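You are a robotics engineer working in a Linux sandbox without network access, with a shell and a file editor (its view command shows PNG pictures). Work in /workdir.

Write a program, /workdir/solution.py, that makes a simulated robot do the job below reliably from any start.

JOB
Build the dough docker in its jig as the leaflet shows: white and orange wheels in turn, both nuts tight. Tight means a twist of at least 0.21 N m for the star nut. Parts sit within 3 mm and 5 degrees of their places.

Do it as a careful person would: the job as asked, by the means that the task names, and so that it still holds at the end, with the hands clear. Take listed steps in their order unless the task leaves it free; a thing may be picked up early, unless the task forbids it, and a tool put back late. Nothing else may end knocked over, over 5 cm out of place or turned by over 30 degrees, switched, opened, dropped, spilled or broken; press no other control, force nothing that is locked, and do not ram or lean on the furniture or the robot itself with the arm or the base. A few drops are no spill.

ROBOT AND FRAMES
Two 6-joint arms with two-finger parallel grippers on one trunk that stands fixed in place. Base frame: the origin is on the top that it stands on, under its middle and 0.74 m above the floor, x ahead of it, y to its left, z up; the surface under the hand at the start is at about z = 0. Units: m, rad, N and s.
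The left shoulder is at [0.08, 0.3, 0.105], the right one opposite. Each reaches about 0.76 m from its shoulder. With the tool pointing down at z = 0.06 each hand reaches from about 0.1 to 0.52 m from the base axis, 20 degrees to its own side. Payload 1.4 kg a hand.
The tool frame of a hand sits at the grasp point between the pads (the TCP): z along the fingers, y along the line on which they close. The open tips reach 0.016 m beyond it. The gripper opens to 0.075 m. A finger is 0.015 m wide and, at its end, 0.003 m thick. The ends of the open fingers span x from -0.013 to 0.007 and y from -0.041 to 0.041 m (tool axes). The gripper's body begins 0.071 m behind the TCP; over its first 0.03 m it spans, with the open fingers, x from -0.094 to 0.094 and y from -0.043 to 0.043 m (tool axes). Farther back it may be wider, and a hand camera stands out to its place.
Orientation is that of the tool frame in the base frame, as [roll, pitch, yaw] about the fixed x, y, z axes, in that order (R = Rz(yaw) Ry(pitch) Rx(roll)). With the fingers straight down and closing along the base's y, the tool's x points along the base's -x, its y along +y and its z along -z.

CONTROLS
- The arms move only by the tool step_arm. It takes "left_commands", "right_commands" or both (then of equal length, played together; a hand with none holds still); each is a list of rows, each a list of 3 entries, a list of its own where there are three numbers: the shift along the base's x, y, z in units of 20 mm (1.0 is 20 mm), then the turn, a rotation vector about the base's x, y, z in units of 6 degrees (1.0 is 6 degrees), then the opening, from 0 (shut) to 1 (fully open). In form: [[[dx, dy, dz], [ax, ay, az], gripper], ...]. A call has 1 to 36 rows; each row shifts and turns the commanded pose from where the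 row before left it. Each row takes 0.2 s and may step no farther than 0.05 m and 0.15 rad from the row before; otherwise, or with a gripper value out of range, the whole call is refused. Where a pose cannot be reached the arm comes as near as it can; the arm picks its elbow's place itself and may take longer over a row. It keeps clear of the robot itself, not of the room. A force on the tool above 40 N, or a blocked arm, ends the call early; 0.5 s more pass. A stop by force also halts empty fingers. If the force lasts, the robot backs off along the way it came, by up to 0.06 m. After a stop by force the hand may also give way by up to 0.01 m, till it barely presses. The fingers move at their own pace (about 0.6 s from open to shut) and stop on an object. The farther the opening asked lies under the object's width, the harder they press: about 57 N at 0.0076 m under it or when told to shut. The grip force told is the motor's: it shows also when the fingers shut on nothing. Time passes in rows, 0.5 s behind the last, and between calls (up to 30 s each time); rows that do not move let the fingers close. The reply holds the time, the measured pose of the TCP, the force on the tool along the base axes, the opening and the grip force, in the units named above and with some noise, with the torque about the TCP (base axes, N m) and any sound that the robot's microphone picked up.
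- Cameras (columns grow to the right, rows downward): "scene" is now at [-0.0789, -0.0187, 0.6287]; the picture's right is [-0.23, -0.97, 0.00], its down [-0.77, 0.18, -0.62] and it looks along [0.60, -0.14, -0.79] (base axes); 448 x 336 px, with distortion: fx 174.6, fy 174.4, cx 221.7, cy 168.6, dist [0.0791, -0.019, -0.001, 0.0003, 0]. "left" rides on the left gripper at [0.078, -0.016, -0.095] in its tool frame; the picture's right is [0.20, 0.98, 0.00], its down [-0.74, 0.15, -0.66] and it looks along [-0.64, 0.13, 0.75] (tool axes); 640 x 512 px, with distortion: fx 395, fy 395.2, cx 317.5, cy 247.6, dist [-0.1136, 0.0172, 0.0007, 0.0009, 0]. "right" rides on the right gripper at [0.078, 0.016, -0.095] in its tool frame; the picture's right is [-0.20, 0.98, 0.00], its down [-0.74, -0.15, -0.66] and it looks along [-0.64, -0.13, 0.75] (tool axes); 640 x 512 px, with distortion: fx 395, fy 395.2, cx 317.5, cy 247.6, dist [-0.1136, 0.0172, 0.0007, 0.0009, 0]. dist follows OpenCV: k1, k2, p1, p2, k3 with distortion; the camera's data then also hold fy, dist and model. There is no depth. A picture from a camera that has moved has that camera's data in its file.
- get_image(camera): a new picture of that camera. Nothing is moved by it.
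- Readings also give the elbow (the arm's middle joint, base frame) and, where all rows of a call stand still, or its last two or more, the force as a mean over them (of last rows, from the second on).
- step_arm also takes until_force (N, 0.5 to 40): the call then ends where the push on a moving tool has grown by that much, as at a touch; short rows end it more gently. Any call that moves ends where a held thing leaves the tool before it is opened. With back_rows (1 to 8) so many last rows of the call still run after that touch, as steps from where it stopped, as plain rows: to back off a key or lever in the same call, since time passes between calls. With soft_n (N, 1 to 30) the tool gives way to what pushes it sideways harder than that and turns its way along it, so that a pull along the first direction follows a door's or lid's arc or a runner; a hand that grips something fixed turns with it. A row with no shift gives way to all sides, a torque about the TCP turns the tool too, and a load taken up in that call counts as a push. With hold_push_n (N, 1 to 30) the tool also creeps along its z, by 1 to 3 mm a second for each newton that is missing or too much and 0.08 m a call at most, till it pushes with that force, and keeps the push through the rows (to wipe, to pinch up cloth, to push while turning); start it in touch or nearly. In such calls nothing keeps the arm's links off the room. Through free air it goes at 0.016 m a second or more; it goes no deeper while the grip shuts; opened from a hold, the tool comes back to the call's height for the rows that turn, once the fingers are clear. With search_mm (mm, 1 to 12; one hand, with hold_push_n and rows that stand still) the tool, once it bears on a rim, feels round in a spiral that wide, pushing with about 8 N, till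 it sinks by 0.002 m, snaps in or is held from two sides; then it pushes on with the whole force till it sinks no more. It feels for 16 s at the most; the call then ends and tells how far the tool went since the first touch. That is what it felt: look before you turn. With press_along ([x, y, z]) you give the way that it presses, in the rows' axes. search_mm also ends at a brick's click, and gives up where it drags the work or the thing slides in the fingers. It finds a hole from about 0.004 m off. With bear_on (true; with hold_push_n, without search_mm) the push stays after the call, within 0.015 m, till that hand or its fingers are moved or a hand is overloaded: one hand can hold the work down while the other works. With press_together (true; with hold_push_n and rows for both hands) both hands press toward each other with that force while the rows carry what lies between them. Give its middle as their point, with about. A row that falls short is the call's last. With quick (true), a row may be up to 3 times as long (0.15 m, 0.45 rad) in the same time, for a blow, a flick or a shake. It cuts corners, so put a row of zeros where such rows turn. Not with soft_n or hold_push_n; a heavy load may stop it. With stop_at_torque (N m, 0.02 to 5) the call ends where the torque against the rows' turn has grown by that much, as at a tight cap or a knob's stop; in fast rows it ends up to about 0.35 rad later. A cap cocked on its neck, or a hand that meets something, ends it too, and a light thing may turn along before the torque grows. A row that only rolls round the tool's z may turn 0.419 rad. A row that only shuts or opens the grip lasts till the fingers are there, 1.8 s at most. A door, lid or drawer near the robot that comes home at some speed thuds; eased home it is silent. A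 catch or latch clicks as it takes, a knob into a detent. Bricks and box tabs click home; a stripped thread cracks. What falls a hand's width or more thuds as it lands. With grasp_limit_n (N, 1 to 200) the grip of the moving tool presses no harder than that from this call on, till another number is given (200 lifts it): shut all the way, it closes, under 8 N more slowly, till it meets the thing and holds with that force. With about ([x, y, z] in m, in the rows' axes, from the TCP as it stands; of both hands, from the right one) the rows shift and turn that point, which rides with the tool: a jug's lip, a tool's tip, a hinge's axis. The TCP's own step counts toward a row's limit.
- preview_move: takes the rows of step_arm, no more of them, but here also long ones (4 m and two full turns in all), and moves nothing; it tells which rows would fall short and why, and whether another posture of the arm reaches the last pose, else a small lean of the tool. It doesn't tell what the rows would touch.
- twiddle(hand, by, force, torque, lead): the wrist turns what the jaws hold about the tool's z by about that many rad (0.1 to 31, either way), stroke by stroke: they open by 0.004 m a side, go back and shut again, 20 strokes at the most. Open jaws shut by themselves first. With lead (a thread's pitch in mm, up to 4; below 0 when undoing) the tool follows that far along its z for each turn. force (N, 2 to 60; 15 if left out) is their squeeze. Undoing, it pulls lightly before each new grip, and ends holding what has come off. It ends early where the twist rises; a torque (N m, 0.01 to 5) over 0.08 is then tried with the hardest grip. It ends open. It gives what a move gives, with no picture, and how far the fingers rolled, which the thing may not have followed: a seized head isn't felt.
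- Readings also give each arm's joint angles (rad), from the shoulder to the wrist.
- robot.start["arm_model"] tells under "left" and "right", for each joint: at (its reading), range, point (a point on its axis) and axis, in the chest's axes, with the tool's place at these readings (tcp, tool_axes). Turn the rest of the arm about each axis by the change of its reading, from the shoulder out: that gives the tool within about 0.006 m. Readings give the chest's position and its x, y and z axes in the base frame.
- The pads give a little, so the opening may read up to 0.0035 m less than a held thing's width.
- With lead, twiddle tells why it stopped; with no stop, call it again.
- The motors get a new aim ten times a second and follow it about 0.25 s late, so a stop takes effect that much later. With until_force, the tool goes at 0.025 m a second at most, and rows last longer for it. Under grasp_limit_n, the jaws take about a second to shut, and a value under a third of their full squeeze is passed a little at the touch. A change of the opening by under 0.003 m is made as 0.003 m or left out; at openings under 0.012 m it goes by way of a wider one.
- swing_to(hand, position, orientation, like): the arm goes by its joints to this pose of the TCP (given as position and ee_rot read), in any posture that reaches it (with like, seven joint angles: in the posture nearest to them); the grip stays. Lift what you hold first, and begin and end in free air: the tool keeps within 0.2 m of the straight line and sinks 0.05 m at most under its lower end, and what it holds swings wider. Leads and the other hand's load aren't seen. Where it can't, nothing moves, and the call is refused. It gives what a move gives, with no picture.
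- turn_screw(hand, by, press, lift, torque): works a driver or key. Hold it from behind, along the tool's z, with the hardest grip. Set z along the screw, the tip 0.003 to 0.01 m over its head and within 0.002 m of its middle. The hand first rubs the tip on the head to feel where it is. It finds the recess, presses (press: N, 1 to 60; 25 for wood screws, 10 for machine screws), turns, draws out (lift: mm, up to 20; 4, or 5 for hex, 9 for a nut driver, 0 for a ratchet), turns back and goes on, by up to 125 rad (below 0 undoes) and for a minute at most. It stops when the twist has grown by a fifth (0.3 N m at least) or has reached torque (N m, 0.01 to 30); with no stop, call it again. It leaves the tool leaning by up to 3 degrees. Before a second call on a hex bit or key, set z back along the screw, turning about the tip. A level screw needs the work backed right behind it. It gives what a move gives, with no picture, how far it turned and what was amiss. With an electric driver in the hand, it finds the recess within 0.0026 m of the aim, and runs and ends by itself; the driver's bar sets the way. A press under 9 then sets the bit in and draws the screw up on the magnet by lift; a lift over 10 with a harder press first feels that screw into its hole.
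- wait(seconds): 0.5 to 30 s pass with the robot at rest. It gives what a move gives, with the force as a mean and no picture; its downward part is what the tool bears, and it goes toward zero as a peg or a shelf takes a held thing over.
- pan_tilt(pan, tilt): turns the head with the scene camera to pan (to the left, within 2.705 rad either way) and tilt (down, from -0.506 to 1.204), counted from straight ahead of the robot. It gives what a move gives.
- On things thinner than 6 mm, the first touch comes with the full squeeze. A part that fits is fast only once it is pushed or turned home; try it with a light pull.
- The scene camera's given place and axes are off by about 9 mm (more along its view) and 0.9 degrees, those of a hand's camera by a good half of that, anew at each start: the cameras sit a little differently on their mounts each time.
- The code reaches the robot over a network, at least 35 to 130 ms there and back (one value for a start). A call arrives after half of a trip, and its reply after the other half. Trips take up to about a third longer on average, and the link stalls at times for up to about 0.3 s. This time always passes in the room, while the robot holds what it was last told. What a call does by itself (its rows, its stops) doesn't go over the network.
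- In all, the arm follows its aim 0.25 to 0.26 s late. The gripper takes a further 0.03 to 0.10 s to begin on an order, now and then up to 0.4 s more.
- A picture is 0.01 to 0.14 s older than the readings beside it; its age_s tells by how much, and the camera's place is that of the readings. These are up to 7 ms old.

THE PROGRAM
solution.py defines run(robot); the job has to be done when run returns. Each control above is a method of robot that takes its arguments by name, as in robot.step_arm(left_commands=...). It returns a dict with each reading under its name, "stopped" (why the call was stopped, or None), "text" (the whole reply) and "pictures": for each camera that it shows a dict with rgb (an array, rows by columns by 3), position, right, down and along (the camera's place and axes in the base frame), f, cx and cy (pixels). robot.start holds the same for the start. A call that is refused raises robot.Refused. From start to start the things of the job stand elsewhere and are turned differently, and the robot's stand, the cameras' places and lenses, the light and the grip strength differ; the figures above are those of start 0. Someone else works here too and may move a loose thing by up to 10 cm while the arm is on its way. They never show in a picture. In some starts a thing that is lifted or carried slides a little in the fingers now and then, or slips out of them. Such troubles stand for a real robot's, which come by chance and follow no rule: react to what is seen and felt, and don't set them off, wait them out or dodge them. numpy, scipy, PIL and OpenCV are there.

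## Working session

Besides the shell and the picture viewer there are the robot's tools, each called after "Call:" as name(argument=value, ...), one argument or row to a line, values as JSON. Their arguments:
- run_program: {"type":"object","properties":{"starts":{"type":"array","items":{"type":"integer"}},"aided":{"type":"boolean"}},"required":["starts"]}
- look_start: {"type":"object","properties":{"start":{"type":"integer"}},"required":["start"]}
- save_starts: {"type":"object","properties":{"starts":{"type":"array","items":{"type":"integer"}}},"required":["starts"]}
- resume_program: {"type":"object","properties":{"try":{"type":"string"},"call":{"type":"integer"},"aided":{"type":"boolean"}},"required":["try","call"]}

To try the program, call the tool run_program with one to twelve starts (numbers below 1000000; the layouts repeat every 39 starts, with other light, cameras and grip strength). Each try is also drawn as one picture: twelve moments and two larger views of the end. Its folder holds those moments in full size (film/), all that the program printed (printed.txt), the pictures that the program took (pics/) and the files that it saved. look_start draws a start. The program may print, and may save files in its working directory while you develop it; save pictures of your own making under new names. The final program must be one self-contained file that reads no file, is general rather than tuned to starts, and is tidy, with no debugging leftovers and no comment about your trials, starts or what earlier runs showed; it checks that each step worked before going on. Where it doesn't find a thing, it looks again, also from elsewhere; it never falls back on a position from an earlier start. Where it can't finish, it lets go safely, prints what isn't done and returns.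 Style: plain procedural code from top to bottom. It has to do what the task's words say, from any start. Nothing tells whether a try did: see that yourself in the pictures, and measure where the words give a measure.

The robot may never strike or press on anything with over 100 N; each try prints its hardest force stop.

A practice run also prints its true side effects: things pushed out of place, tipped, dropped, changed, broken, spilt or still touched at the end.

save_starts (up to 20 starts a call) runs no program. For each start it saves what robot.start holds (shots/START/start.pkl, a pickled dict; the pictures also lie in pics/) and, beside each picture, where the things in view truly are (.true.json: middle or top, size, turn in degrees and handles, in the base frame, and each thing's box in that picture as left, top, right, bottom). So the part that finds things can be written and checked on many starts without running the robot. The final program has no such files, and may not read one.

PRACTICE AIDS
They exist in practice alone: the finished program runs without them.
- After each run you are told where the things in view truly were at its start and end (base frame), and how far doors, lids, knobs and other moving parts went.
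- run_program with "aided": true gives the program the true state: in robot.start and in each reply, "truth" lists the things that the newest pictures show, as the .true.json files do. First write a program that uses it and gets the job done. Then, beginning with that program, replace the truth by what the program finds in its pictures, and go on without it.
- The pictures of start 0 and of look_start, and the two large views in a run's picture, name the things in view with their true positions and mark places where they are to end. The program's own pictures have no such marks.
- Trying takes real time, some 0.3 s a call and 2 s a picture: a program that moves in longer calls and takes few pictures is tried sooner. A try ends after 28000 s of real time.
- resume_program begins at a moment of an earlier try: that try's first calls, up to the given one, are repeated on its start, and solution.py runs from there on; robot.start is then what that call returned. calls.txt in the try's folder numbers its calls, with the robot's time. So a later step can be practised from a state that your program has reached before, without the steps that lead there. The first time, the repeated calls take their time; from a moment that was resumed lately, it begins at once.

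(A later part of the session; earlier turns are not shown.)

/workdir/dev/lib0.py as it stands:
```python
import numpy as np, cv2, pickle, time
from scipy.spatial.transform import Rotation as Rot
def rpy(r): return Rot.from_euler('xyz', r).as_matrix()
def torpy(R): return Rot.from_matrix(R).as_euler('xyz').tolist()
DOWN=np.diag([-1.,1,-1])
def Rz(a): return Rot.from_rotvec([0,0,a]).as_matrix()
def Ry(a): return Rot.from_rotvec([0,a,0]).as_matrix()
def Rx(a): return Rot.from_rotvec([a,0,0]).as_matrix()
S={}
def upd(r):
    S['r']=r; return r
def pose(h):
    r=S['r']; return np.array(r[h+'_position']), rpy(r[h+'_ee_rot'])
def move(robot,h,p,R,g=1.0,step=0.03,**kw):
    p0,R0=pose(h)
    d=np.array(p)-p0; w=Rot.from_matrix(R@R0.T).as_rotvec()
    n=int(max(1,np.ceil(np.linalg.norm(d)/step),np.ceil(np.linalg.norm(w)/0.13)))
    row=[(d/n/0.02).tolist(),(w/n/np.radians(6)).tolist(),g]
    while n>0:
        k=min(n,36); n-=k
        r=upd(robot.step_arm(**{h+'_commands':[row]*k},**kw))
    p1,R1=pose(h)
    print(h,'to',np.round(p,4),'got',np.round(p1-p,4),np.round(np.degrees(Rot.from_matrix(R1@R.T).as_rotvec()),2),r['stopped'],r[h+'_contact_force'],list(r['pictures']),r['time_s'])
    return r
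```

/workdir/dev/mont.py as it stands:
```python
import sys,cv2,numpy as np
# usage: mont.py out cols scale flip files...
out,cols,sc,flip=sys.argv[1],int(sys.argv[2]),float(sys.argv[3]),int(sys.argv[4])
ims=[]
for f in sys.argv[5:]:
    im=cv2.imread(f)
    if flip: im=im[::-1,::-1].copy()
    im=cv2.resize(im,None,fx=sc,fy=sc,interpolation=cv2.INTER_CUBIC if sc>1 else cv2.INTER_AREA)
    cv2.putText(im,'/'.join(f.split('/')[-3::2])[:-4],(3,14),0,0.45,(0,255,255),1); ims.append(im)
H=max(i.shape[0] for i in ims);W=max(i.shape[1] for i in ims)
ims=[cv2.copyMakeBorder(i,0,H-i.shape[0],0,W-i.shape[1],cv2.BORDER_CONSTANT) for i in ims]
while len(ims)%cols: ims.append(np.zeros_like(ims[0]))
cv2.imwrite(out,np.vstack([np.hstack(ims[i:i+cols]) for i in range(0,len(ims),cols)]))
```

View /workdir/dev/m.png

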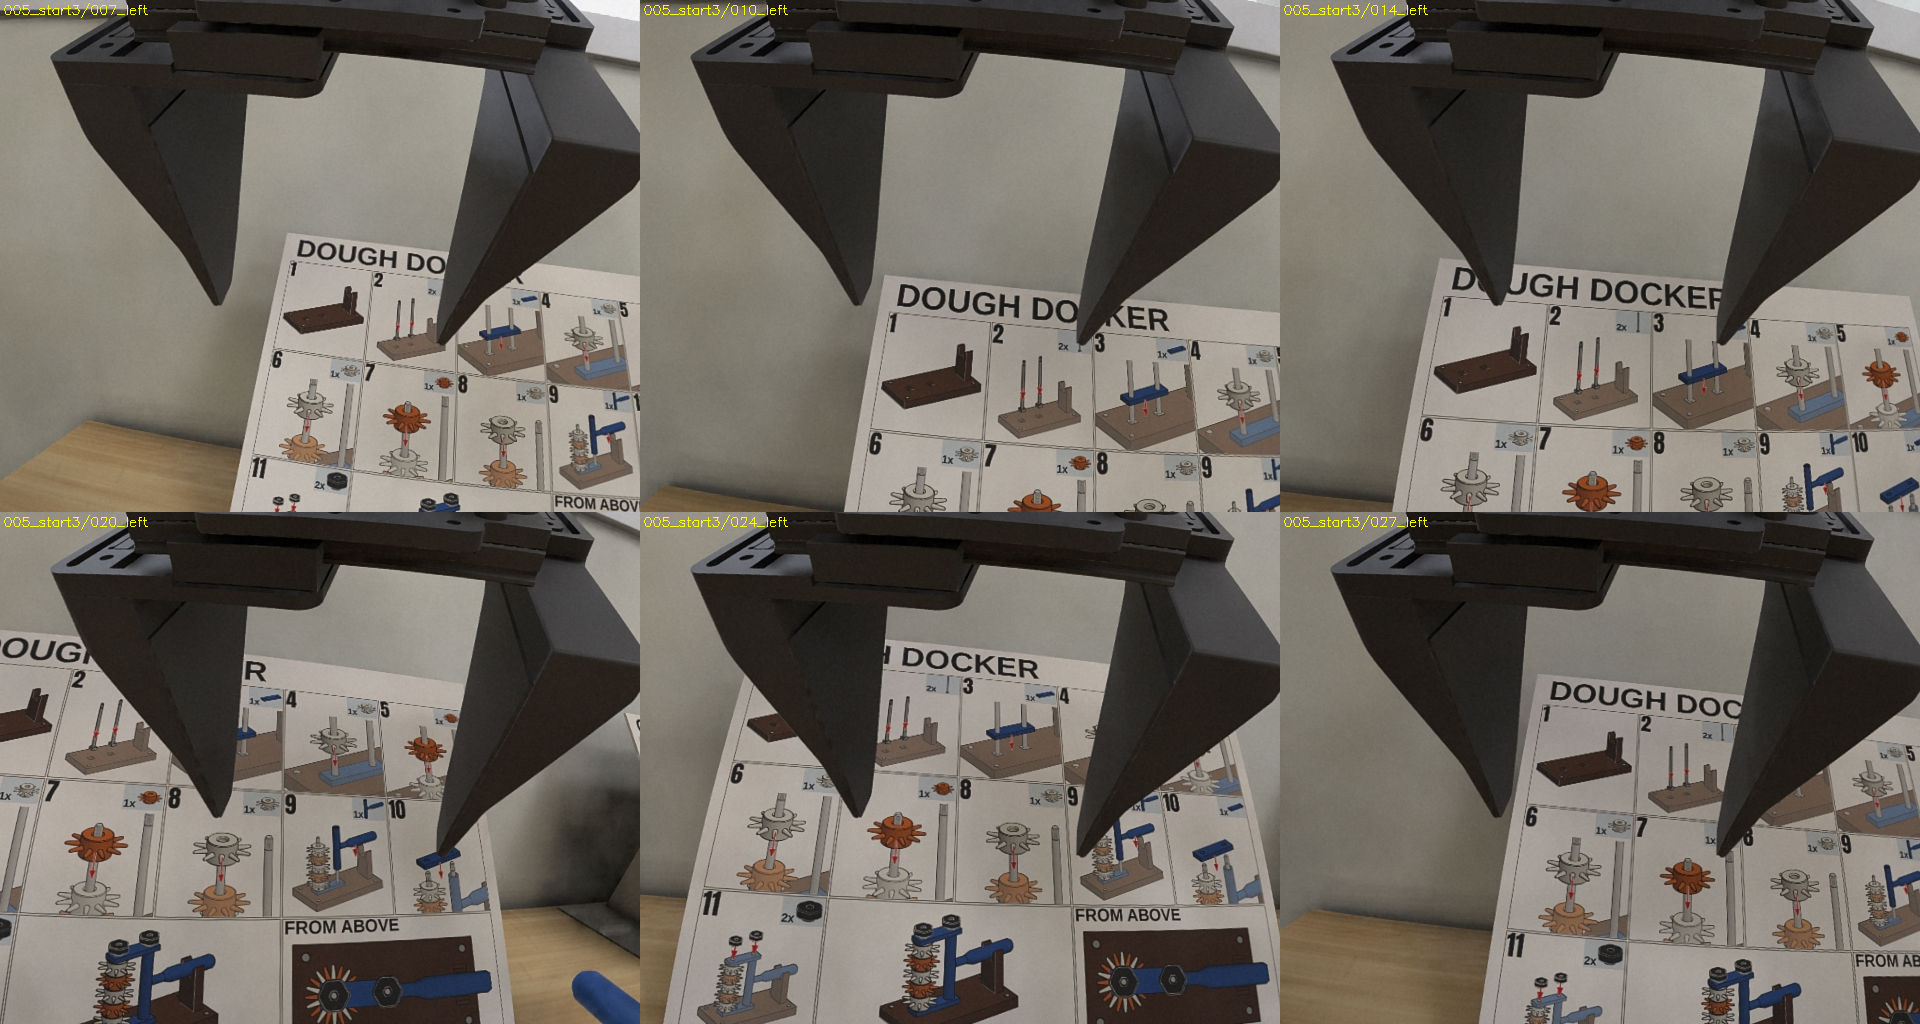

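```bash
cd /workdir; P=runs/005_start3/pics; python3 -c "
import cv2,numpy as np
a=cv2.imread('$P/024_left.png')[::-1,::-1][230:512,40:640]; b=cv2.imread('$P/014_left.png')[::-1,::-1][290:512,40:640];c=cv2.imread('$P/020_left.png')[::-1,::-1][260:512,0:600]
im=np.vstack([b,a]); im=cv2.resize(im,None,fx=2.8,fy=2.8,interpolation=cv2.INTER_CUBIC); cv2.imwrite('dev/m.png',np.clip(im*1.4,0,255))
"
```

```text
[ WARN:0@0.117] global loadsave.cpp:1063 imwrite_ Unsupported depth image for selected encoder is fallbacked to CV_8U.
```

View /workdir/dev/m.png

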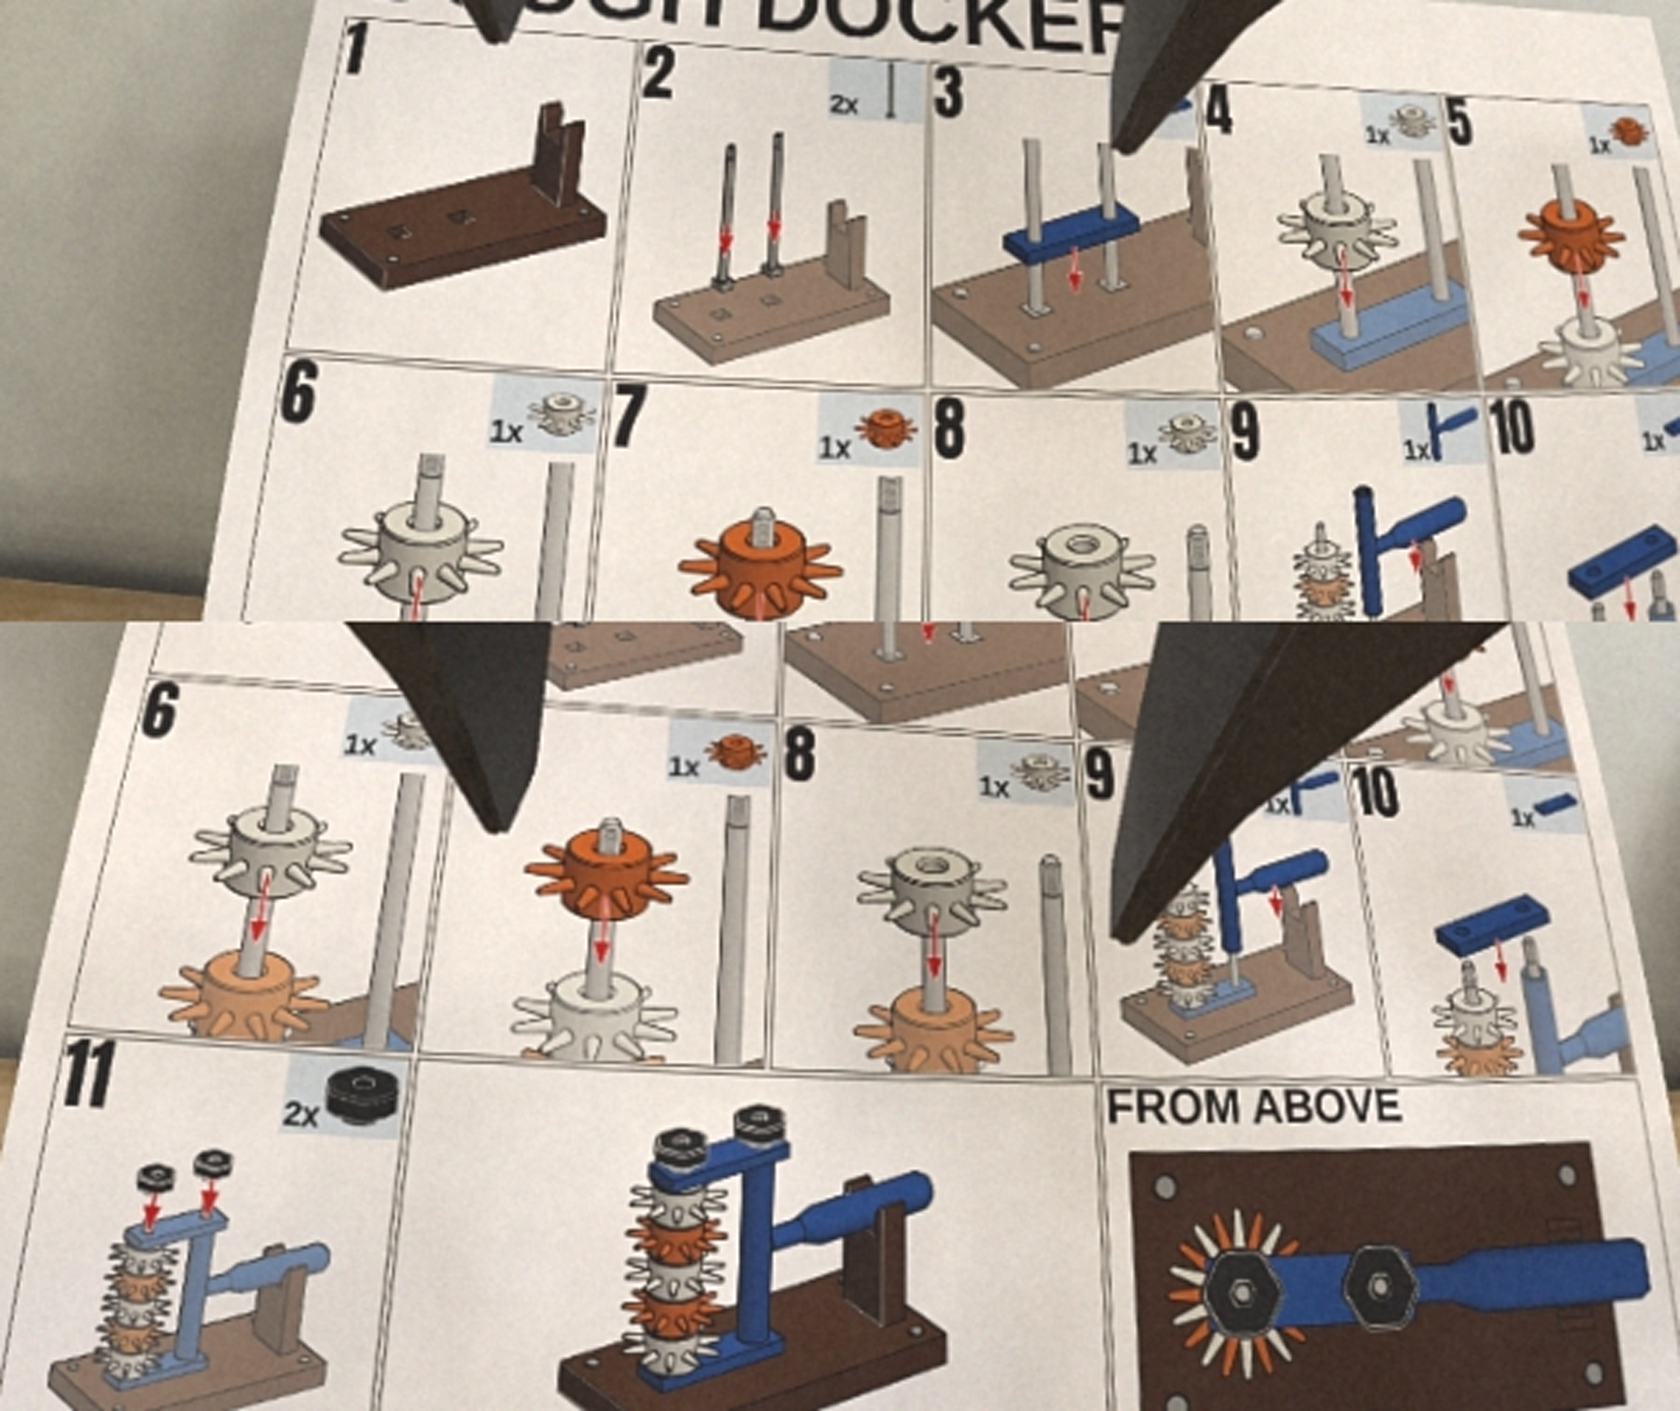

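```bash
cd /workdir; cat >> dev/lib0.py <<'E'
LOG=[]
def snap(robot,h,tag=''):
    r=robot.get_image(camera=h)
    LOG.append(dict(h=h,tag=tag,pic=r['pictures'][h],truth=r.get('truth'),read={k:v for k,v in S['r'].items() if k not in('pictures','truth')}))
    return r
def save():
    pickle.dump(LOG,open('log.pkl','wb'))
def tool(h,p,tilt,yaw=0,roll=0):
    az=np.arctan2(p[1]-(0.3 if h=='left' else -0.3),p[0]-0.06)
    return Rz(az+np.radians(yaw))@Ry(-np.radians(tilt))@DOWN@Rz(np.radians(roll))
def go(robot,h,p,tilt,yaw=0,roll=0,g=1.0):
    move(robot,h,p,tool(h,p,tilt,yaw,roll),g); upd(robot.wait(seconds=0.5))
E
cat dev/lib0.py > solution.py; cat >> solution.py <<'E'
def run(robot):
    upd(robot.start)
    h='left'
    go(robot,h,[0.33,0.12,0.14],15)
    p0,R0=pose(h)
    def rep(t):
        p,R=pose(h); print(t,np.round((p-p0)*1000,1),np.round(np.degrees(Rot.from_matrix(R@R0.T).as_rotvec()),2),S['r'][h+'_contact_force'],S['r']['time_s'])
    for k in range(3):
        upd(robot.step_arm(left_commands=[[[0,0,0],[0,0,0],1]])); rep('zero')
    for ax in range(3):
        for sg in (1,1,1,1,-1,-1,-1,-1):
            d=[0,0,0]; d[ax]=sg*0.05
            upd(robot.step_arm(left_commands=[[d,[0,0,0],1]]+[[[0,0,0],[0,0,0],1]]*2)); rep(str((ax,sg)))
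    upd(robot.wait(seconds=2)); rep('wait')
    for p,t,y,ro in (([0.36,0.08,0.16],15,0,0),([0.40,0.03,0.14],15,0,-40),([0.40,0.03,0.14],15,0,40),([0.36,0.03,0.07],0,0,0),([0.36,0.03,0.07],0,0,-60),([0.36,0.03,0.07],0,0,60),([0.30,0.10,0.06],0,0,0),([0.42,0.14,0.06],0,0,0),([0.33,0.12,0.14],15,0,0)):
        go(robot,h,p,t,y,ro); snap(robot,h)
    go(robot,h,[0.33,0.16,0.2],30)
    h='right'
    for p,t,y,ro in (([0.33,-0.3,0.2],30,0,0),([0.36,-0.2,0.23],30,0,0),([0.42,-0.2,0.22],25,0,0),([0.36,-0.03,0.22],30,0,0),([0.36,0.0,0.13],10,0,0),([0.36,-0.05,0.07],0,0,0),([0.33,-0.03,0.2],45,0,0),([0.3,-0.03,0.25],60,25,0)):
        go(robot,h,p,t,y,ro); snap(robot,h)
    snap(robot,'scene')
    save()
E
```

```text
(no output)
```

Call:
run_program(
  starts=[3],
  aided=true,
)

```text
start 3: the program ran to its end; ended at 88 s after 84 calls; force stops 0; side effects: none; picture: runs/006_start3/film.png
truly, at the start (base frame, m): long bolt middle [0.283, -0.194, 0.083], turned -96.0 degrees; side arm middle [0.448, 0.145, 0.004], turned -102.0 degrees; long bolt middle [0.328, -0.198, 0.083], turned -96.0 degrees; side arm middle [0.477, -0.127, 0.004], turned -66.0 degrees; pin wheel middle [0.15, 0.093, 0.011], turned -151.0 degrees; pin wheel middle [0.202, -0.003, 0.011], turned -69.0 degrees; pin wheel middle [0.348, 0.201, 0.011], turned -120.0 degrees; pin wheel middle [0.382, 0.361, 0.011], turned -29.0 degrees; pin wheel middle [0.266, 0.112, 0.011], turned 3.0 degrees; docker handle middle [0.439, -0.209, 0.078], turned -96.0 degrees; star nut middle [0.211, -0.198, 0.008], turned 159.0 degrees; star nut middle [0.402, -0.073, 0.008], turned -102.0 degrees; bolt rack middle [0.343, -0.199, 0.035], turned -96.0 degrees; hopper middle [0.39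, -0.415, 0.023], turned -90.0 degrees; burr housing middle [0.27, -0.4, 0.019], turned -90.0 degrees; bridge middle [0.48, -0.485, 0.005], turned -90.0 degrees
truly, at the end (base frame, m): long bolt middle [0.283, -0.194, 0.083], turned -96.0 degrees; side arm middle [0.448, 0.145, 0.004], turned -102.0 degrees; side arm middle [0.477, -0.127, 0.004], turned -66.0 degrees; pin wheel middle [0.15, 0.093, 0.011], turned -151.0 degrees; pin wheel middle [0.202, -0.003, 0.011], turned -69.0 degrees; pin wheel middle [0.348, 0.201, 0.011], turned -120.0 degrees; pin wheel middle [0.382, 0.361, 0.011], turned -29.0 degrees; pin wheel middle [0.266, 0.112, 0.011], turned 3.0 degrees; docker handle middle [0.439, -0.209, 0.078], turned -96.0 degrees; star nut middle [0.211, -0.198, 0.008], turned 159.0 degrees; star nut middle [0.402, -0.073, 0.008], turned -102.0 degrees; bolt rack middle [0.343, -0.199, 0.035], turned -96.0 degrees; dough docker leaflet middle [0.634, 0.0, 0.133], turned -91.0 degrees
-0.2  0.8  0.1] [ 0.08 -0.19 -0.59] [1.4, -1.6, 0.6] 25.2
(2, 1) [-0.3  0.6  0.2] [ 0.08 -0.19 -0.65] [1.4, -0.6, -0.5] 26.4
(2, 1) [-0.3  0.6  0.3] [ 0.08 -0.19 -0.65] [0.3, -0.9, -0.1] 27.5
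(2, 1) [-0.2  0.7  0.4] [ 0.17 -0.25 -0.62] [0.6, -1.1, -0.9] 28.7
(2, -1) [-0.2  0.5  0.5] [ 0.17 -0.25 -0.62] [0.2, 0.3, -0.3] 29.8
(2, -1) [-0.3  0.5  0.5] [ 0.17 -0.25 -0.62] [1.5, -0.2, -0.3] 31.0
(2, -1) [-0.3  0.4  0.5] [ 0.11 -0.34 -0.62] [0.5, -0.7, -0.3] 32.2
(2, -1) [-0.3  0.4  0.5] [ 0.11 -0.34 -0.62] [0.9, -1.2, 0.3] 33.3
wait [-0.4  0.4  0.5] [ 0.11 -0.34 -0.62] [1.6, -1.0, 0.5] 35.9
left to [0.36 0.08 0.16] got [ 0.0067 -0.0028  0.0063] [-2.61 -2.79  0.5 ] None [-2.0, 2.2, -3.4] [] 36.9
left to [0.4  0.03 0.14] got [-0.0005 -0.0015  0.0019] [ 1.13 -0.76 -3.47] None [-4.6, 2.8, -2.7] [] 39.8
left to [0.4  0.03 0.14] got [-0.0022  0.0041 -0.0163] [1.69 2.57 3.55] None [3.2, -1.6, 0.9] [] 43.8
left to [0.36 0.03 0.07] got [ 0.0064 -0.0004  0.015 ] [-0.54 -3.6  -3.14] None [-3.6, 3.5, -2.8] [] 46.5
left to [0.36 0.03 0.07] got [-0.0058  0.0025 -0.0135] [ 2.02  2.71 -2.16] None [4.0, -2.5, 0.7] [] 50.0
left to [0.36 0.03 0.07] got [0.0067 0.001  0.0006] [1.47 2.68 3.89] None [3.8, -3.2, 1.2] [] 55.1
left to [0.3  0.1  0.06] got [-0.0095 -0.0028  0.0066] [ 0.16  1.09 -4.  ] None [2.0, -2.3, 1.0] [] 58.6
left to [0.42 0.14 0.06] got [ 0.0059 -0.0007  0.0069] [-1.54 -3.7   0.15] None [-3.5, 2.7, -1.6] [] 61.4
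left to [0.33 0.12 0.14] got [-0.0023  0.0021 -0.0051] [1.64 2.54 0.3 ] None [2.3, -0.5, 1.2] [] 63.8
left to [0.33 0.16 0.2 ] got [-0.002  -0.0022  0.003 ] [ 0.09 -0.01 -0.25] None [1.3, -1.4, 2.5] [] 66.1
right to [ 0.33 -0.3   0.2 ] got [-0.0038  0.0054  0.0027] [1.08 1.18 0.29] None [1.0, 0.8, 2.7] [] 68.8
right to [ 0.36 -0.2   0.23] got [ 0.0014 -0.0035 -0.0038] [ 0.81 -1.45 -0.73] None [-2.2, -1.3, -3.9] [] 71.3
right to [ 0.42 -0.2   0.22] got [0.0024 0.0066 0.0024] [ 0.18 -1.3   0.98] None [-2.8, -0.1, -3.4] [] 73.6
right to [ 0.36 -0.03  0.22] got [-0.0062 -0.0138 -0.0023] [-1.72  1.81 -0.46] None [-2.2, -1.9, -3.1] [] 76.5
right to [0.36 0.   0.13] got [0.0118 0.006  0.0037] [ 1.74 -2.18  0.01] None [-3.6, -3.9, -3.5] [] 79.0
right to [ 0.36 -0.05  0.07] got [-0.0056  0.0026  0.0053] [-0.76  0.4   1.2 ] None [-0.1, 0.6, 1.9] [] 81.3
right to [ 0.33 -0.03  0.2 ] got [ 0.0004 -0.007  -0.0156] [-2.11  2.54 -0.76] None [2.7, 0.8, 1.9] [] 84.4
right to [ 0.3  -0.03  0.25] got [ 0.0022  0.0015 -0.0018] [-0.43  1.27 -2.77] None [1.7, 1.6, 1.4] [] 87.1
```

```bash
cd /workdir; head -30 runs/006_start3/printed.txt; ls runs/006_start3 runs/006_start3/pics | grep -v json | tr '\n' ' '; P=runs/006_start3/pics; python3 dev/mont.py dev/m.png 3 1 1 $(ls $P/*_left.png | tail -n +2); python3 dev/mont.py dev/m2.png 3 1 1 $(ls $P/*_right.png $P/*_scene.png| grep -v 000_)
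```

```text
left to [0.33 0.12 0.14] got [-0.0041 -0.001  -0.0035] [-0.19  2.51  0.73] None [2.1, -1.9, 1.8] [] 2.0
zero [0. 0. 0.] [0. 0. 0.] [2.3, -1.1, 1.7] 3.8
zero [-0.1  0.   0. ] [0. 0. 0.] [3.0, -1.9, 0.8] 4.5
zero [-0.1  0.  -0.1] [0. 0. 0.] [2.2, -1.7, 1.1] 5.3
(0, 1) [-0.1  0.1 -0.1] [ 0.09 -0.06 -0.09] [2.1, -1.6, 2.1] 6.5
(0, 1) [ 0.   0.3 -0.2] [ 0.05 -0.03 -0.22] [0.7, -1.1, 0.8] 7.6
(0, 1) [0.6 0.8 0. ] [ 0.05 -0.03 -0.27] [0.7, -0.9, -0.2] 8.8
(0, 1) [0.6 0.7 0. ] [ 0.05 -0.03 -0.27] [-0.2, -0.1, -0.6] 9.9
(0, -1) [0.6 0.7 0.1] [ 0.14 -0.09 -0.25] [0.6, -0.3, -0.6] 11.1
(0, -1) [0.5 0.6 0.2] [ 0.14 -0.09 -0.25] [0.9, -2.0, 0.1] 12.3
(0, -1) [0.  0.3 0.2] [ 0.14 -0.09 -0.36] [0.9, -0.5, -0.1] 13.4
(0, -1) [-0.2  0.1  0.3] [ 0.14 -0.09 -0.48] [0.8, -1.1, 0.1] 14.6
(1, 1) [-0.1  0.2  0.3] [ 0.08 -0.19 -0.36] [1.5, -0.3, 1.3] 15.8
(1, 1) [0.1 0.7 0.3] [ 0.08 -0.19 -0.36] [1.8, -2.0, 1.1] 16.9
(1, 1) [0.6 1.2 0.2] [ 0.08 -0.19 -0.3 ] [1.8, -2.3, 0.9] 18.1
(1, 1) [0.8 1.6 0.2] [ 0.08 -0.19 -0.36] [3.1, -1.4, 1.9] 19.3
(1, -1) [0.6 1.5 0.1] [ 0.08 -0.19 -0.36] [3.0, -2.6, 0.2] 20.5
(1, -1) [0.4 1.2 0.1] [ 0.08 -0.19 -0.48] [2.5, -0.4, 0.5] 21.7
(1, -1) [0.1 0.8 0.1] [ 0.08 -0.19 -0.59] [1.4, -1.4, 1.7] 22.8
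(1, -1) [-0.2  0.7  0.1] [ 0.08 -0.19 -0.59] [1.0, -0.9, 1.6] 24.0
(2, 1) [-0.2  0.8  0.1] [ 0.08 -0.19 -0.59] [1.4, -1.6, 0.6] 25.2
(2, 1) [-0.3  0.6  0.2] [ 0.08 -0.19 -0.65] [1.4, -0.6, -0.5] 26.4
(2, 1) [-0.3  0.6  0.3] [ 0.08 -0.19 -0.65] [0.3, -0.9, -0.1] 27.5
(2, 1) [-0.2  0.7  0.4] [ 0.17 -0.25 -0.62] [0.6, -1.1, -0.9] 28.7
(2, -1) [-0.2  0.5  0.5] [ 0.17 -0.25 -0.62] [0.2, 0.3, -0.3] 29.8
(2, -1) [-0.3  0.5  0.5] [ 0.17 -0.25 -0.62] [1.5, -0.2, -0.3] 31.0
(2, -1) [-0.3  0.4  0.5] [ 0.11 -0.34 -0.62] [0.5, -0.7, -0.3] 32.2
(2, -1) [-0.3  0.4  0.5] [ 0.11 -0.34 -0.62] [0.9, -1.2, 0.3] 33.3
wait [-0.4  0.4  0.5] [ 0.11 -0.34 -0.62] [1.6, -1.0, 0.5] 35.9
left to [0.36 0.08 0.16] got [ 0.0067 -0.0028  0.0063] [-2.61 -2.79  0.5 ] None [-2.0, 2.2, -3.4] [] 36.9
runs/006_start3: calls.txt film film.png log.pkl pics printed.txt solution.py  runs/006_start3/pics: 000_left.png 000_right.png 000_scene.png 039_left.png 042_left.png 046_left.png 049_left.png 053_left.png 057_left.png 060_left.png 064_left.png 067_left.png 073_right.png 077_right.png 080_right.png 084_right.png 087_right.png 090_right.png 094_right.png 097_right.png 098_scene.png 
```

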